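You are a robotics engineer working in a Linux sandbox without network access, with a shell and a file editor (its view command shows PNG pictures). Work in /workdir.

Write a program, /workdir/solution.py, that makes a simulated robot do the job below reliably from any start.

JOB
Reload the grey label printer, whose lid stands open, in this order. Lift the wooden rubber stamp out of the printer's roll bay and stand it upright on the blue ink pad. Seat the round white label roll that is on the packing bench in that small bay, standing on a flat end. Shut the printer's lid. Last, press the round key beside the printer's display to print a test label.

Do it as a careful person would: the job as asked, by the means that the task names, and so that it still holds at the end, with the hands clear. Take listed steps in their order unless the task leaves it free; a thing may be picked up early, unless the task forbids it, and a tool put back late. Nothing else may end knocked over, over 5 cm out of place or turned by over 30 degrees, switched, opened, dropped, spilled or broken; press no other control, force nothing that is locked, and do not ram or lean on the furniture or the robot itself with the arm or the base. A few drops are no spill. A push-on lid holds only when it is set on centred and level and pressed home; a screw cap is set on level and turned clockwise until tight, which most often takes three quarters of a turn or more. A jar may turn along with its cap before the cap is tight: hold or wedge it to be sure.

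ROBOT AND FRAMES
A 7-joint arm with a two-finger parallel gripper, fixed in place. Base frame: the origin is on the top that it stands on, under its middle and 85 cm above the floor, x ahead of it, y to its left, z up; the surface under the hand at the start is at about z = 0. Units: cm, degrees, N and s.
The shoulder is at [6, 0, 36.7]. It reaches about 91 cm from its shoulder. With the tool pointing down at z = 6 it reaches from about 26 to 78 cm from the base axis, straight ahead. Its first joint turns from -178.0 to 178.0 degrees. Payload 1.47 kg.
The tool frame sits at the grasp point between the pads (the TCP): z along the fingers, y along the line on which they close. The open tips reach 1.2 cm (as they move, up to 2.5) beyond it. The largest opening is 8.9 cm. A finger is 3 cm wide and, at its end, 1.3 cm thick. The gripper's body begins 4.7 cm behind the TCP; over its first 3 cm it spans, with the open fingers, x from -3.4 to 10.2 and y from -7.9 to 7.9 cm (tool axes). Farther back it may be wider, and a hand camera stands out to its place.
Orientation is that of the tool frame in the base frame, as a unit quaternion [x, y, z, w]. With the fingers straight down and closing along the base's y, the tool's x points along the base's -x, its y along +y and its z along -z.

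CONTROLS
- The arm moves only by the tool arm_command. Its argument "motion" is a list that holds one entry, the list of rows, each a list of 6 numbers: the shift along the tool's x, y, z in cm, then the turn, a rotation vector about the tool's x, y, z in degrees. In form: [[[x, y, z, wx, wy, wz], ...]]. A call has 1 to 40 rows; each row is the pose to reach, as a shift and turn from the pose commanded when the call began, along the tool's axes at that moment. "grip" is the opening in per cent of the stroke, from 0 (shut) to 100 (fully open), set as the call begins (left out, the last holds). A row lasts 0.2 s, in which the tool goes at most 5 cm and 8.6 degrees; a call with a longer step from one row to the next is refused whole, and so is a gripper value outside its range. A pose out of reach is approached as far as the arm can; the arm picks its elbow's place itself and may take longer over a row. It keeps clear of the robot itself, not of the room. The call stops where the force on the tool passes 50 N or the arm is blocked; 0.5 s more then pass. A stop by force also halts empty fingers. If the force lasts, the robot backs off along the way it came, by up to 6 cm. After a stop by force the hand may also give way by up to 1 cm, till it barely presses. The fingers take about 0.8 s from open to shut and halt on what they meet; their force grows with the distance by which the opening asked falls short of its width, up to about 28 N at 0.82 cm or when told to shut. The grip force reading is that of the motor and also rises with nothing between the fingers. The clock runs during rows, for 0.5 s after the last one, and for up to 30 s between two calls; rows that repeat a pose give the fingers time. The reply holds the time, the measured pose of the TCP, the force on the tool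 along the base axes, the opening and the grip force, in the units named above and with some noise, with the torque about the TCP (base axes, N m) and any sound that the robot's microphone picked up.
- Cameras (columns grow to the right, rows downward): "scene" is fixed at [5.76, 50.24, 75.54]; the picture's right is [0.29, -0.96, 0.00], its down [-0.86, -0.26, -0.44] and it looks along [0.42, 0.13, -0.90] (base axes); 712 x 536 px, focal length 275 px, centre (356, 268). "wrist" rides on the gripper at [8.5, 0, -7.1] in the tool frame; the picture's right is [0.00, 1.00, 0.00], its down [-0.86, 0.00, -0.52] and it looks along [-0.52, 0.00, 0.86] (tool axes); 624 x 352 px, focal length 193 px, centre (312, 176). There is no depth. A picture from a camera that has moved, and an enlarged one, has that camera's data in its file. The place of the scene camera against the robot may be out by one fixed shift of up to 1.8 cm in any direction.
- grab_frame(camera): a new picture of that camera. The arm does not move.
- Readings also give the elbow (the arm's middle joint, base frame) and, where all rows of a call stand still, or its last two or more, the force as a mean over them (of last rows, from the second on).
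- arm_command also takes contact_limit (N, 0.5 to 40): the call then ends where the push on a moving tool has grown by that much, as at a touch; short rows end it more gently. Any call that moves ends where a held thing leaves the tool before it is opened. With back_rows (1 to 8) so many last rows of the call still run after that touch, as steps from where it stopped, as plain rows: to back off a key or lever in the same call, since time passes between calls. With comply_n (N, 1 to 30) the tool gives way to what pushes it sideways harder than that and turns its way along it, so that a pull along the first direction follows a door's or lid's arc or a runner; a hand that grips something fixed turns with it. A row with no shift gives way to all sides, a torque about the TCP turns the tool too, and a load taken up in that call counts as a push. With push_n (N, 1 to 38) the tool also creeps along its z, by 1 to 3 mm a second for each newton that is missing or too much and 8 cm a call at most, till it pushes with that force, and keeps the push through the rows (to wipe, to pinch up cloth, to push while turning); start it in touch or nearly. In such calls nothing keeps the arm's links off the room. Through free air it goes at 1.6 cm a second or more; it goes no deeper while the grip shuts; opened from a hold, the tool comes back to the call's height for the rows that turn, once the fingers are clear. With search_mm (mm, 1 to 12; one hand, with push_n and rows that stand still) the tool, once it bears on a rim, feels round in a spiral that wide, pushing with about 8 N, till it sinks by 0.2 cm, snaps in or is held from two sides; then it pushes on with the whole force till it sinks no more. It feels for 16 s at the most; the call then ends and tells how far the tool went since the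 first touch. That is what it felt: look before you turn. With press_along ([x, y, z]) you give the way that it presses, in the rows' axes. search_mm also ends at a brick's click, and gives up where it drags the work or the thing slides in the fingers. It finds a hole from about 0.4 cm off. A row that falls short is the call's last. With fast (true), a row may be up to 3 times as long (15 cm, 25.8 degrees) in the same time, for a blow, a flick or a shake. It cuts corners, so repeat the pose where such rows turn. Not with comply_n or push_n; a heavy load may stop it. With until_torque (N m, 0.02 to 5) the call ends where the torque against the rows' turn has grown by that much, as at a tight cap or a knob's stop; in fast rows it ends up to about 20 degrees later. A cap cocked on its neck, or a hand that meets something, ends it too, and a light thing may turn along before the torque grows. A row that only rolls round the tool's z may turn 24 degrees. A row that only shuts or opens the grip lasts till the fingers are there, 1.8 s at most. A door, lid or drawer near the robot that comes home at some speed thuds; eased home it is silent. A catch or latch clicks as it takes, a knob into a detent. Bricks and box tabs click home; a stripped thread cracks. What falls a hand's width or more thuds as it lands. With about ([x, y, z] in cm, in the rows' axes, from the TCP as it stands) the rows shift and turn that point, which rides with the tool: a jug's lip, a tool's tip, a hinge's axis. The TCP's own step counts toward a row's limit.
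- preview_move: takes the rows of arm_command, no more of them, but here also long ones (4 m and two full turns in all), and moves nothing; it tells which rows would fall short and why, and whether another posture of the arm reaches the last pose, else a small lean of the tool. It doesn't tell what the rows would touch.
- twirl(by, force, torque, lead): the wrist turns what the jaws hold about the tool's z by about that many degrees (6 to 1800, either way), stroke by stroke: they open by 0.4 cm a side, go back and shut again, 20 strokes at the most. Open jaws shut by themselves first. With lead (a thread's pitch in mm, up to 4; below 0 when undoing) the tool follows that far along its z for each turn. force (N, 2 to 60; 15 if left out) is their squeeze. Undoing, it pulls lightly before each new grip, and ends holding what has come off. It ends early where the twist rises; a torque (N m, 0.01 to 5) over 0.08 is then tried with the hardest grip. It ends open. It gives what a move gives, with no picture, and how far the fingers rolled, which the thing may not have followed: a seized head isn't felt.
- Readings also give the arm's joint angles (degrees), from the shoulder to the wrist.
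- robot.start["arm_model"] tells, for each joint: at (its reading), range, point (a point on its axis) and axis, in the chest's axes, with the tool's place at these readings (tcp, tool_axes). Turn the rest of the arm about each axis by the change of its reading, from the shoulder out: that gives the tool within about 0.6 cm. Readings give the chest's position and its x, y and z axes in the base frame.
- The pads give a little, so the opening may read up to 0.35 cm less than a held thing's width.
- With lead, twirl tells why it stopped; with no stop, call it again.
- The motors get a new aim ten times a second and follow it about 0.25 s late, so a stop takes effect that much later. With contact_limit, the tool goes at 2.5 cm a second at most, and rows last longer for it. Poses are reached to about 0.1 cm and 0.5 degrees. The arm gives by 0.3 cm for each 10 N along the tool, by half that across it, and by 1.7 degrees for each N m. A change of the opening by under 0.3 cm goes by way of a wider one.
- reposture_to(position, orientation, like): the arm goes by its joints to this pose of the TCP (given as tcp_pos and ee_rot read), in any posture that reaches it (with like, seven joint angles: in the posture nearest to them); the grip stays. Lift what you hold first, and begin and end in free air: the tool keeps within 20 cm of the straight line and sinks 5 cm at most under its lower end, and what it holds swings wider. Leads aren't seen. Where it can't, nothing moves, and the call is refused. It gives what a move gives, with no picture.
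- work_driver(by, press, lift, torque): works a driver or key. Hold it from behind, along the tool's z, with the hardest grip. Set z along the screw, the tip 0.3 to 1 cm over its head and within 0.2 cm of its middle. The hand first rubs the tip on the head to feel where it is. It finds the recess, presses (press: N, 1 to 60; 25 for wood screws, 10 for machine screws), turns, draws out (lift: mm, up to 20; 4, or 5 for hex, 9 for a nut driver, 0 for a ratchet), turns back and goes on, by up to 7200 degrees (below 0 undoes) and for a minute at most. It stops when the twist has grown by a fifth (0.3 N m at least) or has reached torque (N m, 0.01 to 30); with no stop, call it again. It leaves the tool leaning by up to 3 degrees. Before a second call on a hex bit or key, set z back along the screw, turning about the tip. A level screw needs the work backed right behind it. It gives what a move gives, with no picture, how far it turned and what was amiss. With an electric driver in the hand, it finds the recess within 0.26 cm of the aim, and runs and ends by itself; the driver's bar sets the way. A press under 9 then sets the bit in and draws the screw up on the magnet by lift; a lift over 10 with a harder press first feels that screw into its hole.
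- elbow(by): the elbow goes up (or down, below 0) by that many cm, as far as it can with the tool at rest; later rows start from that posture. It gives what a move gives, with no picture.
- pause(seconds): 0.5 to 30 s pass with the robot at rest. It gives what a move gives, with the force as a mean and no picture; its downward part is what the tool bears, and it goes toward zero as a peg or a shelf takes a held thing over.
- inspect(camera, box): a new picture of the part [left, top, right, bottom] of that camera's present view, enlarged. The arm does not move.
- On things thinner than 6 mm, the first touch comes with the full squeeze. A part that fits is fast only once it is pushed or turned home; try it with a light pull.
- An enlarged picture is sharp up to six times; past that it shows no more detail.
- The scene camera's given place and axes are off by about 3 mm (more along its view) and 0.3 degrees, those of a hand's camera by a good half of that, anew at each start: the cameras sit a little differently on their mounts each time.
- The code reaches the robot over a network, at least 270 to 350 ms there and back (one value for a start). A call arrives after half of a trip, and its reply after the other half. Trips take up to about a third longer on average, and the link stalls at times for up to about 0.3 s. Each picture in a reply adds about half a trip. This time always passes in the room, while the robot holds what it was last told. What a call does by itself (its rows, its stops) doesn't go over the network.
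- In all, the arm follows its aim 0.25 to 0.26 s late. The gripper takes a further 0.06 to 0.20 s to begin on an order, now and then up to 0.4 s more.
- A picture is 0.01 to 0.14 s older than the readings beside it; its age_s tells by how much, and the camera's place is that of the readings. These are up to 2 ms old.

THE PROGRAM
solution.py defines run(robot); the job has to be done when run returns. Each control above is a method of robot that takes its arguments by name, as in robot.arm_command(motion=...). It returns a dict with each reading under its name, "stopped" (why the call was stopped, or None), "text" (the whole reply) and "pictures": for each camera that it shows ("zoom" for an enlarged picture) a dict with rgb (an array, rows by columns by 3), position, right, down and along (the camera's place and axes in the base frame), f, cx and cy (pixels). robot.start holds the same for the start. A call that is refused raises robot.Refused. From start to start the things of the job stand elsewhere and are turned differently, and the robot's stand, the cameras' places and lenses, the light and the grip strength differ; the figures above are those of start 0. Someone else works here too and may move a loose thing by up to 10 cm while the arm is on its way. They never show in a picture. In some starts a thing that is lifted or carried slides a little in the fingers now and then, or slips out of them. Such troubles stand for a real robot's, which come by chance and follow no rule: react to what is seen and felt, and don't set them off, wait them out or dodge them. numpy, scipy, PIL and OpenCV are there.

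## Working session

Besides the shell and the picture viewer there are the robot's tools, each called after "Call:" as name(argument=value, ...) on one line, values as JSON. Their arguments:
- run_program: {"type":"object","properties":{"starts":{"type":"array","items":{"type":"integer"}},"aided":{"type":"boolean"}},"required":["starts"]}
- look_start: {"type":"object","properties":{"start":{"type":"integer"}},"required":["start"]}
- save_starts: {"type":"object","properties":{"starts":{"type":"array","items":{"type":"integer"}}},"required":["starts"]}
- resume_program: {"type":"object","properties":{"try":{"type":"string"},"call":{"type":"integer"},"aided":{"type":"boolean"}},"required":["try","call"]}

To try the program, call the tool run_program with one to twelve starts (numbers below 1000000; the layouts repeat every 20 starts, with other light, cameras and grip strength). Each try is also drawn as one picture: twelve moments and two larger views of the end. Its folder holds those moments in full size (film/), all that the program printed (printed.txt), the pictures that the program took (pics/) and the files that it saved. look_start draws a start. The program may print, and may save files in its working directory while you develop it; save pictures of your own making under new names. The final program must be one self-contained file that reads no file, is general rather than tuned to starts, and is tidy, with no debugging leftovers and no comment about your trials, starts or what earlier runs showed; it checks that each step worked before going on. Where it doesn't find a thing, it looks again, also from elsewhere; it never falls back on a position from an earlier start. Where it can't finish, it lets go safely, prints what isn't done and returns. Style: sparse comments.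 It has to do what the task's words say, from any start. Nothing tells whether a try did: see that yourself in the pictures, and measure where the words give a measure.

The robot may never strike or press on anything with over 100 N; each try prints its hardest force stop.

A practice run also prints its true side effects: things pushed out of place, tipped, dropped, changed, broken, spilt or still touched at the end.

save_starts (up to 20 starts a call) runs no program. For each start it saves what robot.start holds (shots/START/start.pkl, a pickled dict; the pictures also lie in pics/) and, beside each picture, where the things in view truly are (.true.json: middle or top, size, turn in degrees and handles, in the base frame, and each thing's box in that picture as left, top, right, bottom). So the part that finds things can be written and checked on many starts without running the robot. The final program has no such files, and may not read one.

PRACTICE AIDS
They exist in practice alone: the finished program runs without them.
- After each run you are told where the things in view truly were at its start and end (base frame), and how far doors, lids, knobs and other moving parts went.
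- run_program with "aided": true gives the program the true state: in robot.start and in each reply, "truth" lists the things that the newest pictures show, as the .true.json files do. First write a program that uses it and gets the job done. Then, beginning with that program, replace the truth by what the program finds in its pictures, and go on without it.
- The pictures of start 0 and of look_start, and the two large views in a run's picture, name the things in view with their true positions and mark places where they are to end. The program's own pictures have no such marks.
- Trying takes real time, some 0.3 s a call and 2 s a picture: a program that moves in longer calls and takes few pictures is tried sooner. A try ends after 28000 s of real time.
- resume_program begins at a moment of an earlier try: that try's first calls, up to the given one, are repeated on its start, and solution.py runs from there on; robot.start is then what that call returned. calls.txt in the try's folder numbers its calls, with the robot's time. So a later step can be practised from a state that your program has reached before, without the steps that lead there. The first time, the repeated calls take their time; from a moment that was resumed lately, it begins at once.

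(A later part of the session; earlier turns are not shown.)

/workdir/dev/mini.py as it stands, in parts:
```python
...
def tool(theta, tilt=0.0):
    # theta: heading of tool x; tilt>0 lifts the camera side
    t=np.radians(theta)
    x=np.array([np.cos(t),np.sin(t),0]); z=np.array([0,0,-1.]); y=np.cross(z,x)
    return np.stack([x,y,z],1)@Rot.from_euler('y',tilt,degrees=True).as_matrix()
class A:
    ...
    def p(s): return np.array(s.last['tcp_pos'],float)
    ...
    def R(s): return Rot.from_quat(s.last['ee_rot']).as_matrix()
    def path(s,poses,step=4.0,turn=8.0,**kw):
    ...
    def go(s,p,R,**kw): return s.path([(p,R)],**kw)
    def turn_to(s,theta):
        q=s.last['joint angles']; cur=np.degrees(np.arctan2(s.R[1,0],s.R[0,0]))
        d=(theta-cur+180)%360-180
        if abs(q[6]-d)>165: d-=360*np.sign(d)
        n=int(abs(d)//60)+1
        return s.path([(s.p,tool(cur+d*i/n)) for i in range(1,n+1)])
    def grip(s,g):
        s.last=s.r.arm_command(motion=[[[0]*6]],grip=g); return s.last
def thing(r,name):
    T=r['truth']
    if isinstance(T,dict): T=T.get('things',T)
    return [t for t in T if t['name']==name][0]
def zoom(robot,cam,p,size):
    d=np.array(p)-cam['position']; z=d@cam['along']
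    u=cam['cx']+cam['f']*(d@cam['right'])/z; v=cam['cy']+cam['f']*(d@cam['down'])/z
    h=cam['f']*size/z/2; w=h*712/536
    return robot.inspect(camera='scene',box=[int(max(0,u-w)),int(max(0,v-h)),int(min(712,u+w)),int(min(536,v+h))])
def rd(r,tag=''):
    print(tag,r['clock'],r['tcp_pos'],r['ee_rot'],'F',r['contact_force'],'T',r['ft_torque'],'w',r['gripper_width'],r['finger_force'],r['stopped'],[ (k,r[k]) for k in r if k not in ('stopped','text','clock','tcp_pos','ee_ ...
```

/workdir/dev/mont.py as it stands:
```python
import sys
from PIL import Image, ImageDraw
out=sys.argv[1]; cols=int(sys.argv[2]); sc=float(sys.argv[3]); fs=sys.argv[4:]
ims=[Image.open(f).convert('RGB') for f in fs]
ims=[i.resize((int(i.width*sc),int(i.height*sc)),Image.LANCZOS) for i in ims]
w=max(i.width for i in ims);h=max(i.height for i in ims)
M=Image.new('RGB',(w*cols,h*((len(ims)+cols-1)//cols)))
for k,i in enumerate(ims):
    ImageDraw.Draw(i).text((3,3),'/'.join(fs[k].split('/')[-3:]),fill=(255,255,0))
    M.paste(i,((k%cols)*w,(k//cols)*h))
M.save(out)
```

Call:
resume_program(try="004_start9", call=36, aided=true)

```text
start 9: the program ran to its end; ended at 164 s after 71 calls; force stops 1, the hardest at 50 N; side effects: none; picture: runs/005_start9/film.png
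truly, at the start (base frame, cm): rubber stamp middle [50.0, 45.8, 5.1], turned 0.0 degrees; ink pad top [62.8, 7.1, 1.4], turned 92.0 degrees; label roll middle [38.0, 1.2, 3.2], turned 79.0 degrees; printer roll bay top [50.0, 45.8, 1.2], turned 0.0 degrees; printer lid middle [50.0, 54.9, 16.1], turned to 110.0 degrees (shut 0.0, open 110.0); print key middle [54.5, 34.5, 10.0], slid to -0.0 (shut 0.0, open 0.2); roller outfeed button middle [25.0, 42.0, 10.8], slid to -0.0 (shut 0.0, open 0.4); sponge middle [34.0, 19.0, 1.6]; label printer middle [50.0, 39.5, 5.0], turned 0.0 degrees; speed dial middle [23.0, 49.2, 11.4], turned to 60.0 degrees (shut 0.0, open 120.0)
truly, at the end (base frame, cm): rubber stamp middle [63.3, 7.3, 5.3], turned 88.0 degrees; ink pad top [62.8, 7.1, 1.4], turned 92.0 degrees; label roll middle [40.4, 1.3, 3.2], turned 80.0 degrees; printer lid middle [50.0, 46.4, 10.8], turned to -0.0 degrees (shut 0.0, open 110.0); print key middle [54.5, 34.7, 10.0], slid to -0.0 (shut 0.0, open 0.2); label printer middle [50.0, 39.7, 5.0], turned 0.0 degrees; scale power key middle [78.5, 35.0, 5.2], slid to -0.0 (shut 0.0, open 0.2); check scale middle [75.0, 46.3, 3.5], turned 0.0 degrees; label printer cord middle [37.9, 51.8, 0.9]; sponge middle [34.0, 19.0, 1.6]; tare key middle [82.5, 35.0, 5.2], slid to -0.0 (shut 0.0, open 0.2); roller outfeed button middle [25.0, 42.0, 10.8], slid to -0.0 (shut 0.0, open 0.4); ink pad middle [59.2, 7.0, 0.8], turned 92.0 degrees; label printer plug middle [30.4, 55.0, 5.0], turned 90.0 degrees; speed dial middle [23.0, 49.2, 11.4], turned to 60.0 degrees (shut 0.0, open 120.0); roller return button middle [19.0, 42.0, 10.8], slid to -0.0 (shut 0.0, open 0.4)
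truly, parts that move: printer lid turns from 0 (shut) to 110 (open) degrees: 110 at the start, -0 to 110 on the way, -0 at the end; print key slides from 0 (shut) to 2 (open) mm: -0 at the start, -0 to 1.2 on the way, -0 at the end; roller outfeed button slides from 0 (shut) to 4 (open) mm: -0 at the start, -0 to -0 on the way, -0 at the end; speed dial turns from 0 (shut) to 120 (open) degrees: 60 at the start, 60 to 60 on the way, 60 at the end; spray bottle trigger turns from 0 (shut) to 20 (open) degrees: -0 at the start, -0 to -0 on the way, -0 at the end; roller return button slides from 0 (shut) to 4 (open) mm: -0 at the start, -0 to -0 on the way, -0 at the end; scale power key slides from 0 (shut) to 2 (open) mm: -0 at the start, -0 to -0 on the way, -0 at the end; tare key slides from 0 (shut) to 2 (open) mm: -0 at the start, -0 to -0 on the way, -0 at the end
0.708, 0.0, 0.003]
contact_force: [-0.4, 0.8, 1.2]
ft_torque: [-0.02, 0.01, -0.02]
gripper_width: 0.0
finger_force: 22.1
joint angles: [27.0, 39.1, 10.0, 97.1, -8.9, 44.3, 131.3]
elbow: [25.66, 11.23, 55.99]
joints allow a turn about the tool's z of: [80.0, -330.0]
chest position: [0.0, 0.0, 36.68]
chest axes: [[1.0, 0.0, 0.0], [0.0, 1.0, 0.0], [0.0, 0.0, 1.0]]
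heard: click
stops so far: 1, the hardest at 50 N
stopped in row 10: the force on the tool changed by as much as was asked; the commanded pose now lies on the row's line, as far along as the tool got
{'name': 'print key', 'centre': [54.5, 34.7, 9.9], 'handles': [[54.5, 34.7, 10.1]], 'moves': 'slides', 'axis': [0.0, 0.0, -1.0], 'now': 0.12, 'shut_open': [0.0, 0.2]}
clock: 151.8
tcp_pos: [54.43, 34.41, 20.14]
ee_rot: [-0.707, 0.708, 0.001, 0.001]
contact_force: [-0.4, 0.9, 0.1]
ft_torque: [-0.01, -0.03, 0.0]
gripper_width: 0.0
finger_force: 22.7
joint angles: [26.4, 31.6, 10.7, 95.4, -6.8, 53.5, 129.8]
elbow: [23.48, 9.54, 59.3]
joints allow a turn about the tool's z of: [50.0, -330.0]
chest position: [0.0, 0.0, 36.68]
chest axes: [[1.0, 0.0, 0.0], [0.0, 1.0, 0.0], [0.0, 0.0, 1.0]]
stops so far: 1, the hardest at 50 N
clock: 155.7
tcp_pos: [54.45, 34.44, 20.14]
ee_rot: [-0.707, 0.708, 0.001, 0.001]
contact_force: [0.3, -0.8, 0.4]
mean force: [0.08, 0.01, -0.06]
ft_torque: [0.02, 0.02, 0.02]
gripper_width: 0.0
finger_force: 22.6
joint angles: [26.5, 31.7, 10.7, 95.2, -6.9, 53.6, 129.8]
elbow: [23.48, 9.54, 59.3]
chest position: [0.0, 0.0, 36.68]
chest axes: [[1.0, 0.0, 0.0], [0.0, 1.0, 0.0], [0.0, 0.0, 1.0]]
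stops so far: 1, the hardest at 50 N
clock: 159.7
tcp_pos: [54.45, 34.44, 20.14]
ee_rot: [-0.707, 0.708, 0.001, 0.001]
contact_force: [-0.3, 0.0, -0.7]
mean force: [0.13, 0.1, 0.19]
ft_torque: [-0.02, -0.02, -0.03]
gripper_width: 0.0
finger_force: 22.5
joint angles: [26.5, 31.7, 10.7, 95.2, -6.9, 53.6, 129.8]
elbow: [23.48, 9.54, 59.3]
chest position: [0.0, 0.0, 36.68]
chest axes: [[1.0, 0.0, 0.0], [0.0, 1.0, 0.0], [0.0, 0.0, 1.0]]
stops so far: 1, the hardest at 50 N
clock: 163.6
tcp_pos: [54.45, 34.44, 20.14]
ee_rot: [-0.707, 0.708, 0.001, 0.001]
contact_force: [0.6, 0.8, -1.2]
mean force: [-0.05, -0.08, -0.01]
ft_torque: [0.03, -0.02, -0.01]
gripper_width: 0.0
finger_force: 22.5
joint angles: [26.5, 31.7, 10.7, 95.2, -6.9, 53.6, 129.8]
elbow: [23.48, 9.54, 59.3]
chest position: [0.0, 0.0, 36.68]
chest axes: [[1.0, 0.0, 0.0], [0.0, 1.0, 0.0], [0.0, 0.0, 1.0]]
stops so far: 1, the hardest at 50 N
```

```bash
cd /workdir/runs/005_start9; cut -c1-300 printed.txt | head -75; cat calls.txt | head -60
```

```text
 75.4 [50.07, 60.58, 28.96] [0.691, -0.689, -0.152, -0.154] F [0.4, -0.8, -1.3] T [-0.04, 0.02, 0.03] w 0.0 23.2 None [('stops so far', '1, the hardest at 50 N')]
behind 78.3 [49.98, 60.7, 23.51] [0.691, -0.689, -0.153, -0.155] F [-0.7, 0.1, -0.1] T [0.01, 0.01, -0.02] w 0.0 22.6 None [('stops so far', '1, the hardest at 50 N')]
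lid 110 80.5 [50.07, 57.53, 23.72] [-0.688, 0.692, 0.152, 0.156] F [0.0, -0.3, -0.1] T [0.01, 0.01, 0.03] w 0.0 22.2 None [('stops so far', '1, the hardest at 50 N')]
[0.0, 0.07, 0.07]
98.5
lid 105 84.1 [50.05, 56.49, 23.96] [-0.692, 0.694, 0.14, 0.137] F [0.3, -0.5, 0.8] T [0.0, -0.03, -0.02] w 0.0 22.4 None [('stops so far', '1, the hardest at 50 N')]
[-0.04, 0.04, -0.03]
94.3
lid 95 88.1 [49.97, 54.9, 24.34] [0.7, -0.698, -0.108, -0.108] F [-0.1, 0.6, 0.4] T [-0.03, 0.0, 0.02] w 0.0 23.1 None [('stops so far', '1, the hardest at 50 N')]
[0.11, 0.17, 0.02]
88.3
lid 85 92.0 [50.02, 53.17, 24.35] [0.704, -0.702, -0.078, -0.076] F [0.0, 0.0, 0.1] T [0.04, -0.02, -0.01] w 0.0 23.1 None [('stops so far', '1, the hardest at 50 N')]
[-0.04, 0.16, 0.01]
81.3
lid 75 96.0 [50.0, 51.41, 23.98] [-0.704, 0.707, 0.046, 0.048] F [0.1, -1.2, 0.2] T [-0.01, -0.02, -0.01] w 0.0 23.3 None [('stops so far', '1, the hardest at 50 N')]
[-0.14, -0.02, 0.04]
72.5
lid 65 99.9 [50.02, 49.79, 23.41] [0.708, -0.706, -0.012, -0.012] F [0.0, -0.3, -1.8] T [0.01, 0.03, -0.01] w 0.0 22.7 None [('stops so far', '1, the hardest at 50 N')]
[0.03, -0.09, -0.17]
63.1
lid 55 104.0 [49.97, 48.12, 22.4] [0.708, -0.706, -0.001, -0.003] F [-0.7, -0.7, 0.3] T [-0.04, 0.01, 0.02] w 0.0 22.7 None [('stops so far', '1, the hardest at 50 N')]
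[-0.07, -0.06, -0.09]
-0.0
lid 45 108.1 [50.02, 46.45, 21.18] [-0.705, 0.709, 0.0, -0.001] F [-0.1, -0.2, 1.4] T [-0.01, -0.01, 0.01] w 0.0 22.3 None [('stops so far', '1, the hardest at 50 N')]
[0.01, -0.13, -0.22]
-0.0
lid 35 112.2 [49.92, 45.12, 19.88] [0.708, -0.706, 0.0, 0.002] F [-0.6, -0.5, 0.2] T [0.02, -0.02, -0.01] w 0.0 23.1 None [('stops so far', '1, the hardest at 50 N')]
[-0.04, 0.03, -0.05]
-0.0
lid 25 116.3 [50.02, 44.04, 18.07] [-0.705, 0.709, 0.001, 0.001] F [-0.2, 0.4, 0.2] T [0.0, -0.04, 0.01] w 0.0 23.2 None [('stops so far', '1, the hardest at 50 N')]
[0.03, 0.01, -0.04]
-0.0
lid 15 120.3 [50.1, 43.26, 16.34] [0.709, -0.705, -0.002, -0.002] F [-0.3, 0.1, 0.2] T [0.01, -0.02, 0.03] w 0.0 22.5 None [('stops so far', '1, the hardest at 50 N')]
[0.06, -0.19, -0.23]
-0.0
lid 10 124.0 [49.96, 43.04, 15.52] [0.708, -0.706, 0.0, 0.002] F [-0.4, -0.2, 0.3] T [-0.02, 0.01, 0.01] w 0.0 22.6 None [('stops so far', '1, the hardest at 50 N')]
[-0.09, -0.02, -0.04]
-0.0
lid 5 127.7 [50.02, 42.79, 14.37] [-0.705, 0.709, 0.001, -0.002] F [-0.1, -0.1, 0.0] T [0.0, 0.0, 0.0] w 0.0 22.6 None [('stops so far', '1, the hardest at 50 N')]
[0.05, -0.17, -0.04]
-0.0
lid 2 131.2 [49.98, 42.69, 13.9] [0.709, -0.705, 0.003, -0.004] F [0.5, -0.9, -0.2] T [-0.02, 0.03, 0.01] w 0.0 22.8 None [('stops so far', '1, the hardest at 50 N')]
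[-0.12, -0.2, -0.01]
-0.0
lid 0 134.6 [50.01, 42.73, 13.83] [-0.705, 0.709, 0.001, -0.001] F [-0.8, -2.3, 6.7] T [-0.02, 0.07, 0.02] w 0.0 21.7 None [('stops so far', '1, the hardest at 50 N')]
[-1.87, -2.12, 6.62]
-0.0
lid -1 138.1 [50.07, 42.79, 13.82] [0.708, -0.707, 0.0, -0.001] F [-5.3, -4.3, 15.7] T [-0.12, 0.14, -0.08] w 0.0 22.3 None [('stops so far', '1, the hardest at 50 N')]
[-4.76, -4.53, 15.83]
-0.0
{'name': 'printer lid', 'centre': [50.0, 46.4, 10.8], 'handles': [[50.0, 39.4, 11.3]], 'moves': 'turns', 'axis': [-1.0, 0.0, 0.0], 'pivot': [50.0, 52.6, 10.4], 'now': -0.0, 'shut_open': [0.0, 110.0]}
STOP stopped in row 10: the force on the tool changed by as much as was asked; the commanded pose now lies on the row's line, as far along as the tool got
key 150.0 [54.43, 34.64, 12.5] [-0.706, 0.708, 0.0, 0.003] F [-0.4, 0.8, 1.2] T [-0.02, 0.01, -0.02] w 0.0 22.1 stopped in row 10: the force on the tool changed by as much as was asked; the commanded pose now lies on the row's line, as far along as the tool got [('heard', 'click'), ('stops so far', 
clock: 150.0
tcp_pos: [54.43, 34.64, 12.5]
ee_rot: [-0.706, 0.708, 0.0, 0.003]
contact_force: [-0.4, 0.8, 1.2]
ft_torque: [-0.02, 0.01, -0.02]
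gripper_width: 0.0
finger_force: 22.1
joint angles: [27.0, 39.1, 10.0, 97.1, -8.9, 44.3, 131.3]
elbow: [25.66, 11.23, 55.99]
joints allow a turn about the tool's z of: [80.0, -330.0]
chest position: [0.0, 0.0, 36.68]
chest axes: [[1.0, 0.0, 0.0], [0.0, 1.0, 0.0], [0.0, 0.0, 1.0]]
heard: click
stops so far: 1, the hardest at 50 N
stopped in row 10: the force on the tool changed by as much as was asked; the commanded pose now lies on the row's line, as far along as the tool got
{'name': 'print key', 'centre': [54.5, 34.7, 9.9], 'handles': [[54.5, 34.7, 10.1]], 'moves': 'slides', 'axis': [0.0, 0.0, -1.0], 'now': 0.12, 'shut_open': [0.0, 0.2]}
clock: 151.8
tcp_pos: [54.43, 34.41, 20.14]
ee_rot: [-0.707, 0.708, 0.001, 0.001]
contact_force: [-0.4, 0.9, 0.1]
ft_torque: [-0.01, -0.03, 0.0]
gripper_width: 0.0
1 4.7 s arm_command
2 6.4 s arm_command
3 9.5 s arm_command
4 12.9 s arm_command
5 14.6 s arm_command
6 18.9 s arm_command
7 20.2 s arm_command
8 20.6 s grab_frame
9 23.6 s arm_command
10 23.9 s grab_frame
11 26.2 s arm_command
12 26.6 s inspect
13 30.0 s arm_command
14 30.2 s inspect
15 31.9 s arm_command
16 36.1 s arm_command
17 37.4 s arm_command
18 37.8 s grab_frame
19 40.5 s arm_command
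20 42.2 s arm_command
21 43.5 s arm_command
22 43.9 s grab_frame
23 47.4 s arm_command
24 48.7 s arm_command
25 51.3 s arm_command
26 53.5 s arm_command
27 54.9 s arm_command
28 56.7 s pause
29 57.1 s grab_frame
30 59.9 s arm_command
31 60.8 s arm_command
32 61.2 s grab_frame
33 63.1 s arm_command
34 63.3 s grab_frame
35 65.3 s arm_command
36 69.2 s arm_command
37 69.6 s grab_frame
38 71.8 s arm_command
39 73.9 s arm_command
40 75.4 s arm_command
41 78.3 s arm_command
42 80.5 s arm_command
43 82.3 s pause
44 82.7 s inspect
45 84.1 s arm_command
46 86.0 s pause
47 86.3 s inspect
48 88.1 s arm_command
49 89.9 s pause
50 90.3 s inspect
51 92.0 s arm_command
52 93.9 s pause
53 94.2 s inspect
54 96.0 s arm_command
55 97.8 s pause
56 98.2 s inspect
57 99.9 s arm_command
58 101.8 s pause
59 102.2 s inspect
60 104.0 s arm_command
```

View /workdir/runs/005_start9/film.png

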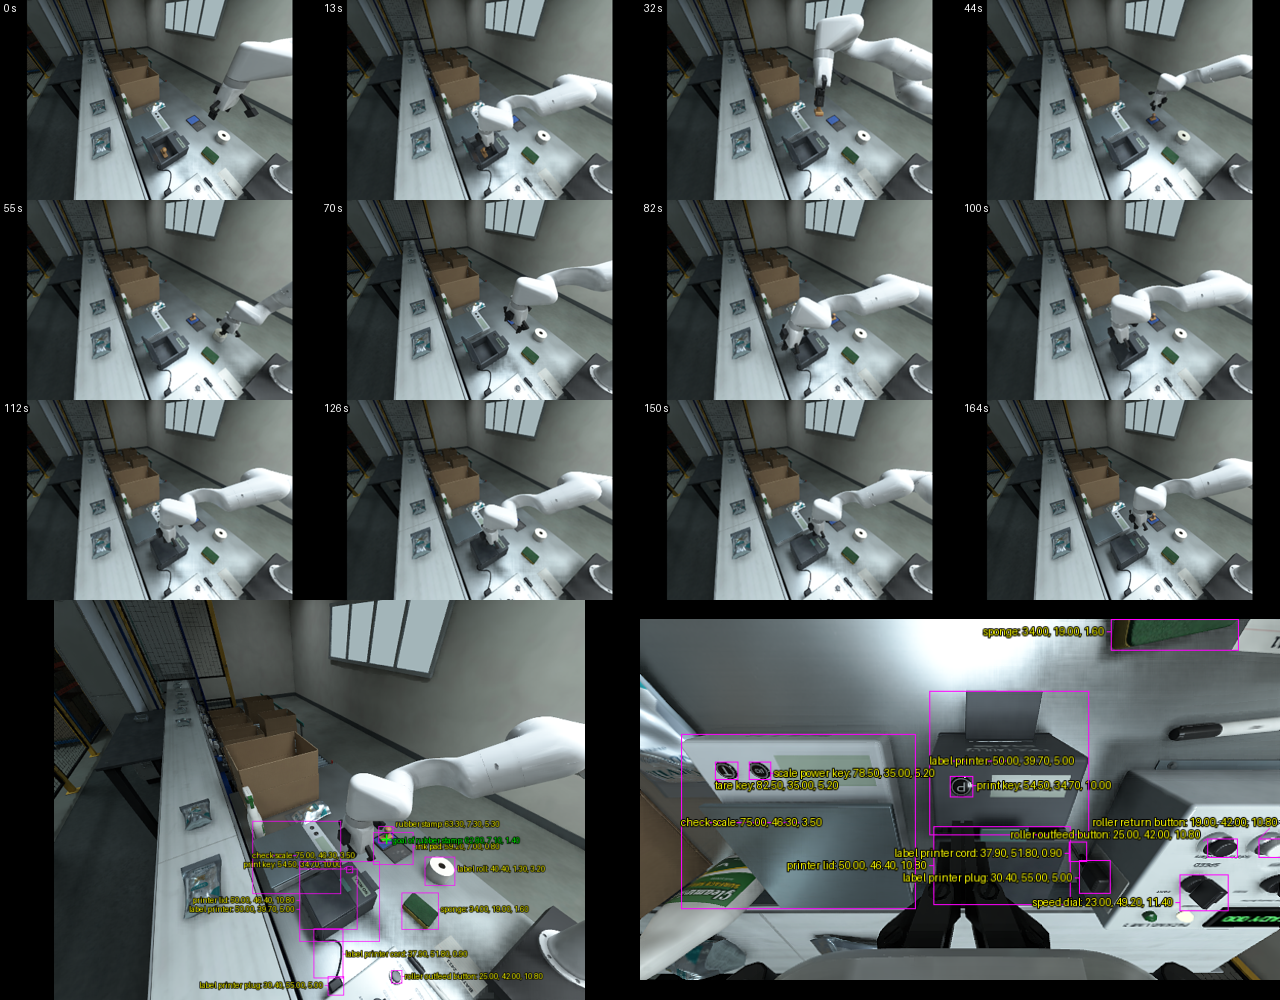

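```bash
cd /workdir/runs/005_start9/pics; ls *.png | tr '\n' ' '; F=($(ls *.png)); n=${#F[@]}; python3 /workdir/dev/mont.py /tmp/a.png 3 0.8 ${F[$((n-22))]} ${F[$((n-20))]} ${F[$((n-19))]} ${F[$((n-11))]} ${F[$((n-9))]} ${F[$((n-8))]} ${F[$((n-7))]} ${F[$((n-2))]} ${F[$((n-1))]}
```

```text
049_scene.png 058_zoom.png 061_zoom.png 065_zoom.png 069_zoom.png 072_zoom.png 076_zoom.png 080_zoom.png 083_zoom.png 087_zoom.png 090_zoom.png 094_zoom.png 098_zoom.png 101_zoom.png 105_zoom.png 108_zoom.png 111_zoom.png 114_wrist.png 116_wrist.png 121_zoom.png 123_wrist.png 124_zoom.png 126_wrist.png 127_zoom.png 130_wrist.png 131_zoom.png 
```

View /tmp/a.png

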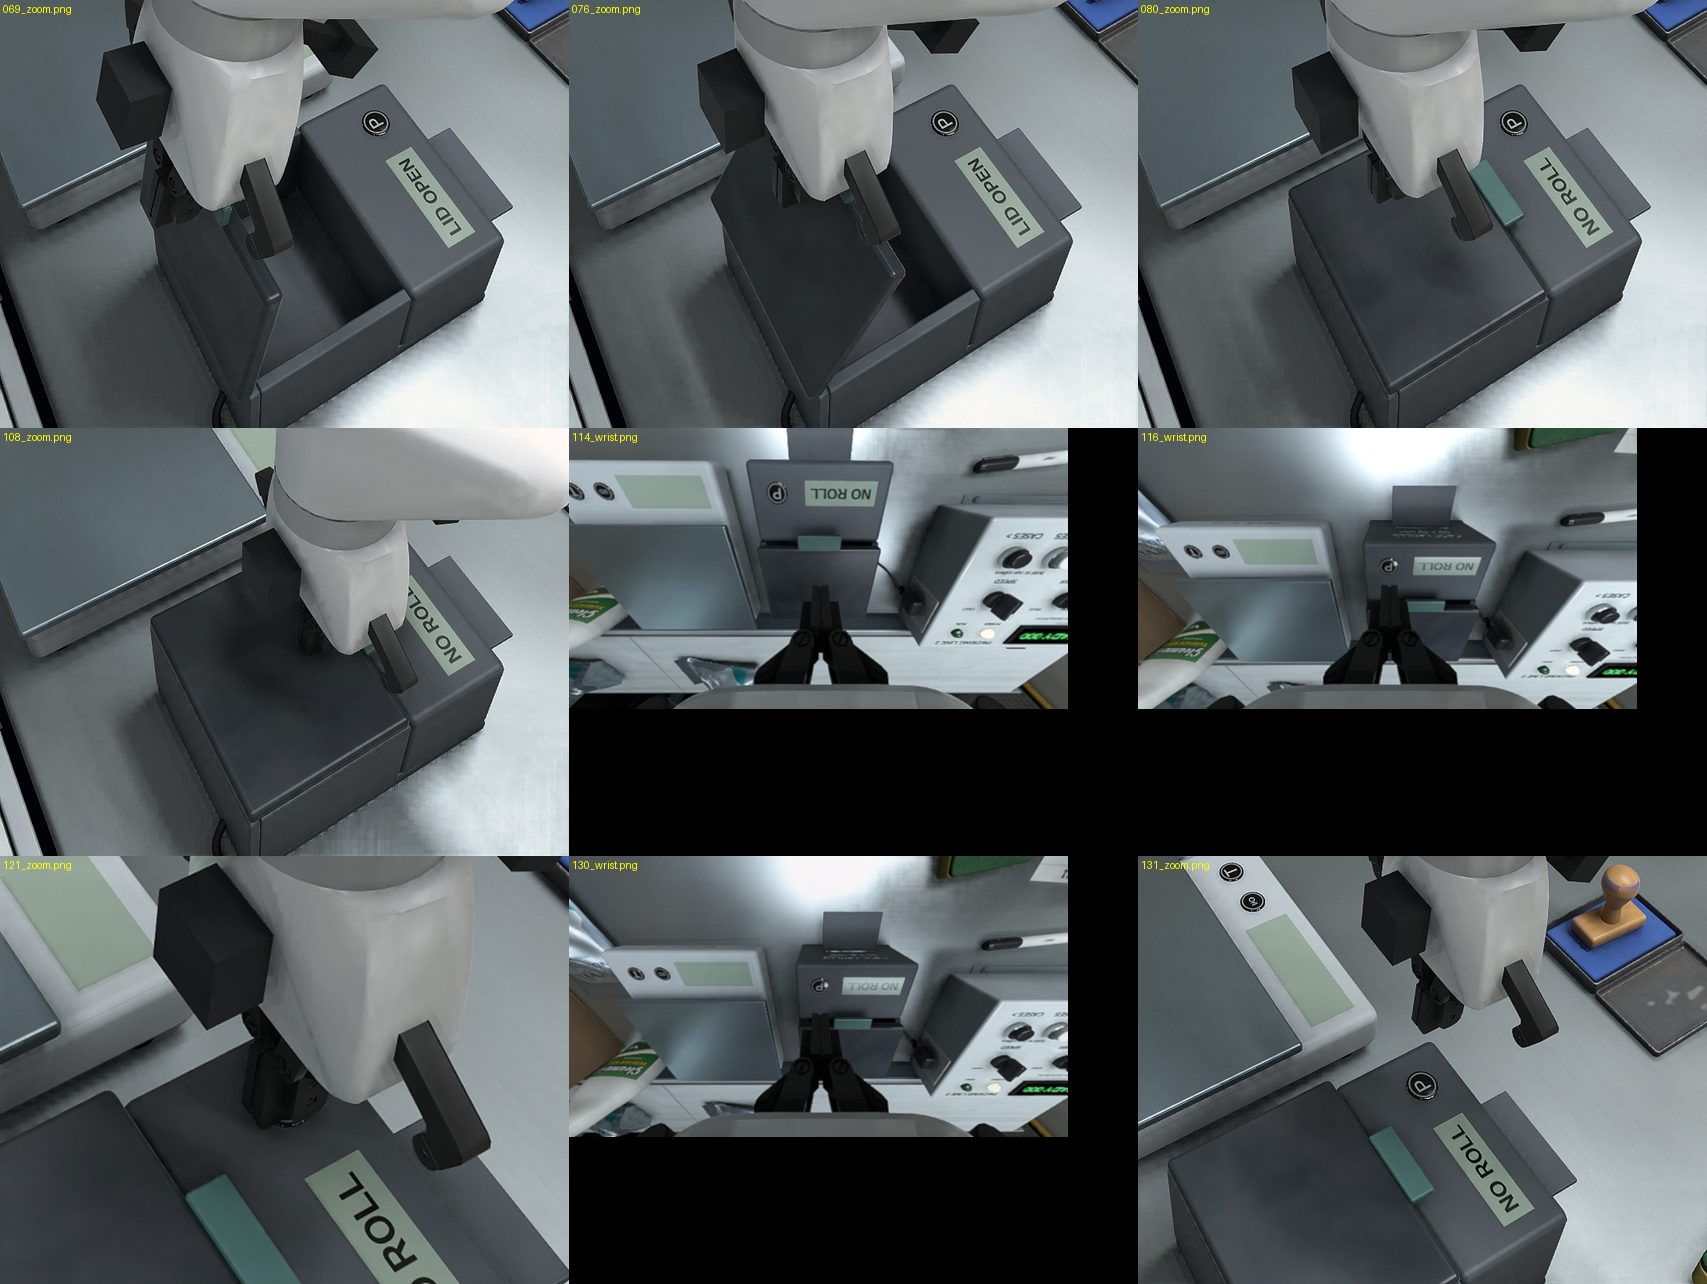

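```bash
cd /workdir && cat dev/mini.py > solution.py; cat >> solution.py <<'EOF'
def wz(robot,a,p,size):
    c=robot.grab_frame(camera='wrist')['pictures']['wrist']
    d=np.array(p)-c['position']; z=d@c['along']
    u=c['cx']+c['f']*(d@c['right'])/z; v=c['cy']+c['f']*(d@c['down'])/z
    h=c['f']*size/z/2; w=h*624/352
    return robot.inspect(camera='wrist',box=[int(max(0,u-w)),int(max(0,v-h)),int(min(624,u+w)),int(min(352,v+h))])
def run(robot):
    a=A(robot); S=robot.start; cam=S['pictures']['scene']
    st=thing(S,'rubber stamp'); c=np.array(st['centre']); yaw=st['yaw']
    ex=np.array([np.cos(np.radians(yaw)),np.sin(np.radians(yaw)),0]); ey=np.array([-ex[1],ex[0],0]); ez=np.array([0,0,1.])
    B=np.array([c[0],c[1],c[2]-5.1]); R=tool(yaw-90)
    def P(x,y,z): return B+x*ex+y*ey+z*ez
    def views():
        for th,tilt,cp,look in ((-90,10,(0,-6,33),(0,-3,10)),(-90,10,(-10,-8,33),(0,-3,10)),(-90,-15,(0,-28,28),(0,-3,10)),(0,25,(0,-6,33),(0,-3,10)),(0,75,(-22,-6,19),(0,-4,10)),(0,75,(-22,3,21),(0,4,15)),(0,10,(14,-8,33),(0,-3,10))):
            Rv=tool(yaw+th,tilt); p=P(*cp)-Rv@np.array([8.5,0,-7.1])
            if tilt>60: p=p+[0,0,6]
            a.path([([a.p[0],a.p[1],34],a.R),([p[0],p[1],34],Rv),(p,Rv)]); a.go(p,Rv); rd(a.last)
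            wz(robot,a,P(*look),24)
        a.path([(P(0,-10,32),R)])
    a.turn_to(0); a.turn_to(yaw-90)
    views()
    a.go(B+16*ez,R,grip=60); a.go(B+16*ez,R)
    a.go(B+7.3*ez,R,step=1.5,contact_limit=8)
    a.grip(0); a.go(B+25*ez,R,step=2)
    pad=thing(S,'ink pad'); q=np.array(pad['top']); R2=tool(pad['yaw']-90)
    a.go(q+20*ez,R2); a.go(q+8*ez,R2)
    a.go(q+5*ez,R2,step=0.3,contact_limit=2)
    a.grip(70); a.go(q+16*ez,R2)
    q=np.array(thing(S,'label roll')['centre'])
    a.go(q+16*ez,R,grip=100); a.go(q+6*ez,R); a.go(q+6*ez,R); a.go(q+2.5*ez,R,step=1,contact_limit=6); rd(a.last,'at roll')
    a.grip(0); rd(a.last,'grip')
    a.go(q+16*ez,R)
    a.go(B+19*ez,R); a.go(B+18*ez,R)
    a.go(B+5*ez,R,step=0.6,contact_limit=3); rd(a.last,'seat')
    a.grip(97); a.go(B+28*ez,R,step=1.5)
    def lid(an,r,off=0):
        an=np.radians(an); u=-np.cos(an)*ey+np.sin(an)*ez; n=np.sin(an)*ey+np.cos(an)*ez
        return B+6.6*ey+10.4*ez+r*u+off*n
    def at(corner,R): return corner-R@np.array([1.6,0,2.35])
    a.grip(0); R1=tool(yaw-90,-25)
    a.go(B+30*ez+5*ey,R1); a.go(at(B+26*ez+14.5*ey,R1),R1); a.go(at(B+21*ez+14.5*ey,R1),R1,contact_limit=5)
    for an in (110,90,75,65,55,45):
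        R1=tool(yaw-90,-25*np.clip((an-60)/50,0,1))
        a.go(at(lid(an,11.3,0.7),R1),R1,step=0.7,contact_limit=12); rd(a.last,f'lid {an}')
    rd(robot.pause(seconds=1))
    a.go(P(0,-10,30),R)
    views()
    K=B+4.5*ex-11.3*ey+10.2*ez
    a.go(K+8*ez,R);r=robot.grab_frame(camera='wrist')
    a.go(K+3.0*ez,R); a.go(K+3.0*ez,R)
    for i in range(8):
        a.last=robot.arm_command(motion=[[[0,0,0.1,0,0,0]]*4]); rd(a.last,'key'); print(thing(robot.grab_frame(camera='wrist'),'print key')['now'])
        if a.last['contact_force'][2]>10: break
    a.go(K+10*ez,R);print(a.last['text'])
    for i in range(2):
        r=robot.grab_frame(camera='wrist'); r=zoom(robot,cam,K,30); rd(robot.pause(seconds=4))
    print(r['truth'])
EOF
```

```text
(no output)
```

Call:
run_program(starts=[9], aided=true)

```text
start 9: the program ran to its end; ended at 212 s after 121 calls; force stops 0; side effects: none; picture: runs/006_start9/film.png
truly, at the start (base frame, cm): rubber stamp middle [50.0, 45.8, 5.1], turned 0.0 degrees; ink pad top [62.8, 7.1, 1.4], turned 92.0 degrees; label roll middle [38.0, 1.2, 3.2], turned 79.0 degrees; printer roll bay top [50.0, 45.8, 1.2], turned 0.0 degrees; printer lid middle [50.0, 54.9, 16.1], turned to 110.0 degrees (shut 0.0, open 110.0); print key middle [54.5, 34.5, 10.0], slid to -0.0 (shut 0.0, open 0.2); roller outfeed button middle [25.0, 42.0, 10.8], slid to -0.0 (shut 0.0, open 0.4); sponge middle [34.0, 19.0, 1.6]; label printer middle [50.0, 39.5, 5.0], turned 0.0 degrees; speed dial middle [23.0, 49.2, 11.4], turned to 60.0 degrees (shut 0.0, open 120.0)
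truly, at the end (base frame, cm): rubber stamp middle [62.6, 7.0, 5.3], turned 92.0 degrees; ink pad top [62.8, 7.1, 1.4], turned 92.0 degrees; label roll middle [50.1, 46.0, 4.4], turned 84.0 degrees; printer lid middle [50.0, 46.2, 10.8], turned to -0.0 degrees (shut 0.0, open 110.0); print key middle [54.5, 34.5, 10.0], slid to -0.0 (shut 0.0, open 0.2); label printer middle [50.0, 39.5, 5.0], turned 0.0 degrees; scale power key middle [78.5, 35.0, 5.2], slid to -0.0 (shut 0.0, open 0.2); check scale middle [75.0, 46.3, 3.5], turned 0.0 degrees; label printer cord middle [37.8, 51.7, 0.9]; sponge middle [34.0, 19.0, 1.6]; tare key middle [82.5, 35.0, 5.2], slid to -0.0 (shut 0.0, open 0.2); roller outfeed button middle [25.0, 42.0, 10.8], slid to -0.0 (shut 0.0, open 0.4); ink pad middle [59.2, 7.0, 0.8], turned 92.0 degrees; label printer plug middle [30.4, 55.0, 5.0], turned 90.0 degrees; speed dial middle [23.0, 49.2, 11.4], turned to 60.0 degrees (shut 0.0, open 120.0); roller return button middle [19.0, 42.0, 10.8], slid to -0.0 (shut 0.0, open 0.4)
truly, parts that move: printer lid turns from 0 (shut) to 110 (open) degrees: 110 at the start, -0 to 110 on the way, -0 at the end; print key slides from 0 (shut) to 2 (open) mm: -0 at the start, -0 to 1.5 on the way, -0 at the end; roller outfeed button slides from 0 (shut) to 4 (open) mm: -0 at the start, -0 to -0 on the way, -0 at the end; speed dial turns from 0 (shut) to 120 (open) degrees: 60 at the start, 60 to 60 on the way, 60 at the end; spray bottle trigger turns from 0 (shut) to 20 (open) degrees: -0 at the start, -0 to -0 on the way, -0 at the end; roller return button slides from 0 (shut) to 4 (open) mm: -0 at the start, -0 to -0 on the way, -0 at the end; scale power key slides from 0 (shut) to 2 (open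) mm: -0 at the start, -0 to -0 on the way, -0 at the end; tare key slides from 0 (shut) to 2 (open) mm: -0 at the start, -0 to -0 on the way, -0 at the end
0.001, 0.0] F [0.6, -0.2, 0.5] T [-0.02, 0.03, 0.01] w 0.01 22.3 None [('mean force', [0.17, -0.08, -0.02])]
[{'name': 'rubber stamp', 'centre': [62.6, 7.0, 5.3], 'size': [6.2, 3.2, 7.8], 'yaw': 92.0, 'tilt': 0, 'foot_top_z': [1.4, 9.2], 'handles': [[62.6, 7.0, 7.5]]}, {'name': 'ink pad', 'top': [62.8, 7.1, 1.4], 'size': [9.6, 5.8], 'yaw': 92.0}, {'name': 'label roll', 'centre': [50.1, 46.0, 4.4], 'size': [8.4, 8.0, 6.4], 'yaw': 84.0, 'tilt': 0, 'foot_top_z': [1.2, 7.6]}, {'name': 'printer roll bay', 'top': [50.0, 45.8, 1.2], 'size': [12.8, 11.2], 'yaw': 0.0}, {'name': 'printer lid', 'centre': [50.0, 46.2, 10.8], 'handles': [[50.0, 39.2, 11.3]], 'moves': 'turns', 'axis': [-1.0, 0.0, 0.0], 'pivot': [50.0, 52.4, 10.4], 'now': -0.0, 'shut_open': [0.0, 110.0]}, {'name': 'print key', 'centre': [54.5, 34.5, 10.0], 'handles': [[54.5, 34.5, 10.2]], 'moves': 'slides', 'axis': [0.0, 0.0, -1.0], 'now': -0.0, 'shut_open': [0.0, 0.2]}, {'name': 'label printer', 'centre': [50.0, 39.5, 5.0], 'size': [15.0, 26.0, 10.0], 'yaw': 0.0, 'tilt': 0, 'foot_top_z': [0.0, 10.0]}, {'name': 'scale power key', 'centre': [78.5, 35.0, 5.2], 'handles': [[78.5, 35.0, 5.4]], 'moves': 'slides', 'axis': [0.0, 0.0, -1.0], 'now': -0.0, 'shut_open': [0.0, 0.2]}, {'name': 'check scale', 'centre': [75.0, 46.3, 3.5], 'size': [24.0, 29.5, 7.0], 'yaw': 0.0, 'tilt': 0, 'foot_top_z': [0.0, 7.0]}, {'name': 'label printer cord', 'centre': [37.8, 51.7, 0.9], 'corners': [[31.5, 55.0, 0.3], [31.1, 54.3, 0.9], [46.0, 52.5, 2.0], [45.7, 53.1, 1.7]], 'top_z': 2.1}, {'name': 'sponge', 'centre': [34.0, 19.0, 1.6], 'corners': [[37.9, 22.7, 0.3], [29.1, 21.2, 0.3], [30.1, 15.3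, 0.3], [38.9, 16.8, 1.7]], 'top_z': 3.2}, {'name': 'tare key', 'centre': [82.5, 35.0, 5.2], 'handles': [[82.5, 35.0, 5.4]], 'moves': 'slides', 'axis': [0.0, 0.0, -1.0], 'now': -0.0, 'shut_open': [0.0, 0.2]}, {'name': 'roller outfeed button', 'centre': [25.0, 42.0, 10.8], 'handles': [[25.0, 42.0, 11.5]], 'moves': 'slides', 'axis': [0.0, 0.0, -1.0], 'now': -0.0, 'shut_open': [0.0, 0.4]}, {'name': 'ink pad', 'centre': [59.2, 7.0, 0.8], 'size': [11.0, 14.4, 1.6], 'yaw': 92.0, 'tilt': 0, 'foot_top_z': [0.0, 1.6]}, {'name': 'label printer plug', 'centre': [30.4, 55.0, 5.0], 'size': [3.6, 4.0, 4.3], 'yaw': 90.0, 'tilt': 89, 'foot_top_z': [3.0, 7.1]}, {'name': 'speed dial', 'centre': [23.0, 49.2, 11.4], 'handles': [[23.0, 49.2, 12.1]], 'moves': 'turns', 'axis': [0.0, 0.0, -1.0], 'pivot': [23.0, 49.2, 10.0], 'now': 60.0, 'shut_open': [0.0, 120.0]}]
```

```bash
cd /workdir/runs/006_start9; cut -c1-190 printed.txt | sed -n 8,80p | grep -v "^\[{\|chest\|elbow\|joint"; cd pics; ls *zoom.png | tr '\n' ' '; Z=($(ls *zoom.png)); python3 /workdir/dev/mont.py /tmp/a.png 3 0.85 ${Z[1]} ${Z[3]} ${Z[4]} ${Z[5]} ${Z[7]} ${Z[9]} ${Z[11]} ${Z[13]} ${Z[15]}
```

```text
STOP stopped in row 8: the force on the tool changed by as much as was asked; the commanded pose now lies on the row's line, as far along as the tool got
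at roll 85.5 [37.95, 1.13, 5.78] [-0.707, 0.707, -0.002, 0.001] F [-1.2, 0.9, -0.4] T [0.02, 0.0, 0.0] w 8.9 0.1 None []
grip 87.5 [37.99, 1.14, 5.8] [-0.706, 0.708, -0.002, 0.001] F [-0.3, 0.6, 0.9] T [0.08, -0.1, -0.03] w 8.33 28.1 None [('mean force', [-0.03, 0.15, 0.49])]
STOP stopped in row 20: the force on the tool changed by as much as was asked; the commanded pose now lies on the row's line, as far along as the tool got
seat 100.1 [50.09, 45.91, 7.14] [-0.706, 0.708, 0.001, -0.001] F [0.9, 0.2, -2.6] T [-0.03, -0.01, -0.01] w 8.19 24.8 stopped in row 20: the force on the tool changed by as much as was asked
lid 110 116.9 [49.9, 57.53, 23.61] [0.692, -0.689, -0.155, -0.152] F [-0.4, 0.6, -0.4] T [0.0, -0.02, 0.02] w 0.01 22.7 None []
lid 90 120.0 [49.92, 54.2, 24.24] [0.702, -0.7, -0.092, -0.092] F [-0.1, -0.2, -0.1] T [0.02, 0.03, 0.0] w 0.01 23.2 None []
lid 75 121.9 [50.17, 51.26, 24.12] [-0.705, 0.706, 0.044, 0.047] F [-0.6, -0.7, -0.6] T [0.02, 0.0, -0.01] w 0.01 22.9 None []
lid 65 123.5 [49.96, 49.82, 23.28] [-0.706, 0.707, 0.016, 0.015] F [0.4, -0.1, 0.7] T [-0.03, 0.0, 0.02] w 0.01 22.6 None []
lid 55 125.2 [49.91, 48.01, 22.51] [-0.706, 0.708, 0.0, 0.0] F [0.4, -0.6, -0.1] T [0.0, 0.02, 0.05] w 0.01 22.9 None []
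lid 45 126.8 [50.12, 46.61, 21.24] [-0.706, 0.708, 0.0, 0.0] F [0.7, 0.1, -0.7] T [0.0, 0.01, 0.02] w 0.01 22.7 None [('heard', 'click')]
 128.6 [50.09, 46.63, 21.22] [-0.706, 0.708, 0.001, -0.001] F [-0.5, -0.6, 0.1] T [0.02, 0.0, 0.0] w 0.01 22.1 None [('mean force', [0.13, 0.08, 0.18])]
 134.0 [50.08, 47.02, 24.54] [0.705, -0.704, 0.06, 0.061] F [-0.7, 0.1, 0.8] T [0.0, 0.03, 0.01] w 0.01 22.7 None []
 138.9 [40.01, 44.89, 24.69] [0.704, -0.704, 0.065, 0.062] F [0.3, -0.6, 0.7] T [0.01, -0.03, 0.0] w 0.01 23.0 None []
 144.4 [49.95, 27.85, 23.4] [-0.7, 0.701, 0.094, 0.093] F [0.1, 0.2, -1.0] T [-0.01, 0.01, -0.02] w 0.01 22.5 None []
 151.3 [45.37, 39.83, 23.0] [0.976, -0.002, 0.217, 0.001] F [0.4, 0.5, -0.5] T [0.02, -0.03, -0.01] w 0.01 22.7 None []
 157.5 [32.6, 39.77, 14.9] [0.793, 0.0, 0.609, 0.0] F [0.0, 0.0, -0.4] T [0.04, 0.01, -0.01] w 0.01 22.8 None []
 163.1 [32.67, 48.85, 17.0] [0.794, 0.001, 0.607, 0.0] F [-0.5, 1.8, -0.5] T [-0.01, -0.02, -0.01] w 0.01 23.3 None []
 169.5 [56.77, 37.84, 24.62] [0.996, 0.003, 0.089, -0.001] F [-0.5, 0.4, -0.1] T [-0.01, 0.01, 0.0] w 0.01 23.2 None []
key 181.3 [54.41, 34.48, 13.14] [-0.707, 0.708, 0.001, 0.002] F [0.1, 0.2, 0.0] T [-0.01, 0.02, 0.0] w 0.01 22.6 None [('mean force', [0.1, 0.26, 0.07])]
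-0.0
key 183.5 [54.52, 34.42, 13.03] [-0.707, 0.708, 0.001, 0.002] F [0.2, -0.2, -0.5] T [0.01, -0.02, -0.09] w 0.01 22.9 None [('mean force', [0.09, -0.3, 0.23])]
-0.0
key 185.7 [54.52, 34.43, 12.94] [-0.707, 0.708, 0.001, 0.002] F [0.1, 0.5, -0.2] T [0.03, -0.02, 0.02] w 0.01 22.5 None [('mean force', [0.01, -0.02, 0.23])]
-0.0
key 187.9 [54.52, 34.45, 12.84] [-0.707, 0.708, 0.001, 0.002] F [0.3, -0.1, 0.0] T [0.01, -0.03, 0.01] w 0.01 22.7 None [('mean force', [0.15, -0.2, -0.04])]
-0.0
key 190.2 [54.43, 34.57, 12.7] [-0.707, 0.708, 0.001, 0.002] F [-0.3, 0.0, 0.2] T [-0.01, 0.03, 0.02] w 0.01 22.9 None [('mean force', [0.16, -0.34, -0.12])]
-0.0
key 193.1 [54.41, 34.54, 12.55] [-0.707, 0.708, 0.001, 0.002] F [-0.1, 0.5, 0.1] T [-0.02, 0.0, 0.01] w 0.01 21.9 None [('mean force', [-0.2, -0.17, 1.03]), ('heard', 'click')]
0.06
key 195.3 [54.44, 34.55, 12.49] [-0.707, 0.708, 0.001, 0.002] F [-0.7, -0.3, 1.1] T [0.01, -0.05, -0.03] w 0.01 22.2 None [('mean force', [-0.52, -0.07, 1.22])]
0.12
key 197.5 [54.42, 34.51, 12.46] [-0.707, 0.708, 0.001, 0.002] F [-0.1, 0.4, 2.9] T [0.01, -0.03, 0.0] w 0.01 21.8 None [('mean force', [0.1, 0.39, 2.24])]
0.15
clock: 199.5
tcp_pos: [54.44, 34.21, 20.02]
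ee_rot: [0.709, -0.705, 0.001, 0.0]
contact_force: [0.0, 0.3, -0.1]
ft_torque: [-0.03, 0.0, 0.02]
gripper_width: 0.01
finger_force: 23.0
 205.4 [54.46, 34.22, 20.02] [0.709, -0.705, 0.001, 0.0] F [0.5, -0.2, 0.2] T [0.01, 0.0, 0.0] w 0.01 22.7 None [('mean force', [-0.04, -0.09, -0.1])]
 211.5 [54.46, 34.23, 20.02] [0.709, -0.705, 0.001, 0.0] F [0.6, -0.2, 0.5] T [-0.02, 0.03, 0.01] w 0.01 22.3 None [('mean force', [0.17, -0.08, -0.02])]
009_zoom.png 014_zoom.png 019_zoom.png 024_zoom.png 029_zoom.png 034_zoom.png 039_zoom.png 090_zoom.png 094_zoom.png 099_zoom.png 104_zoom.png 108_zoom.png 113_zoom.png 117_zoom.png 144_zoom.png 148_zoom.png 
```

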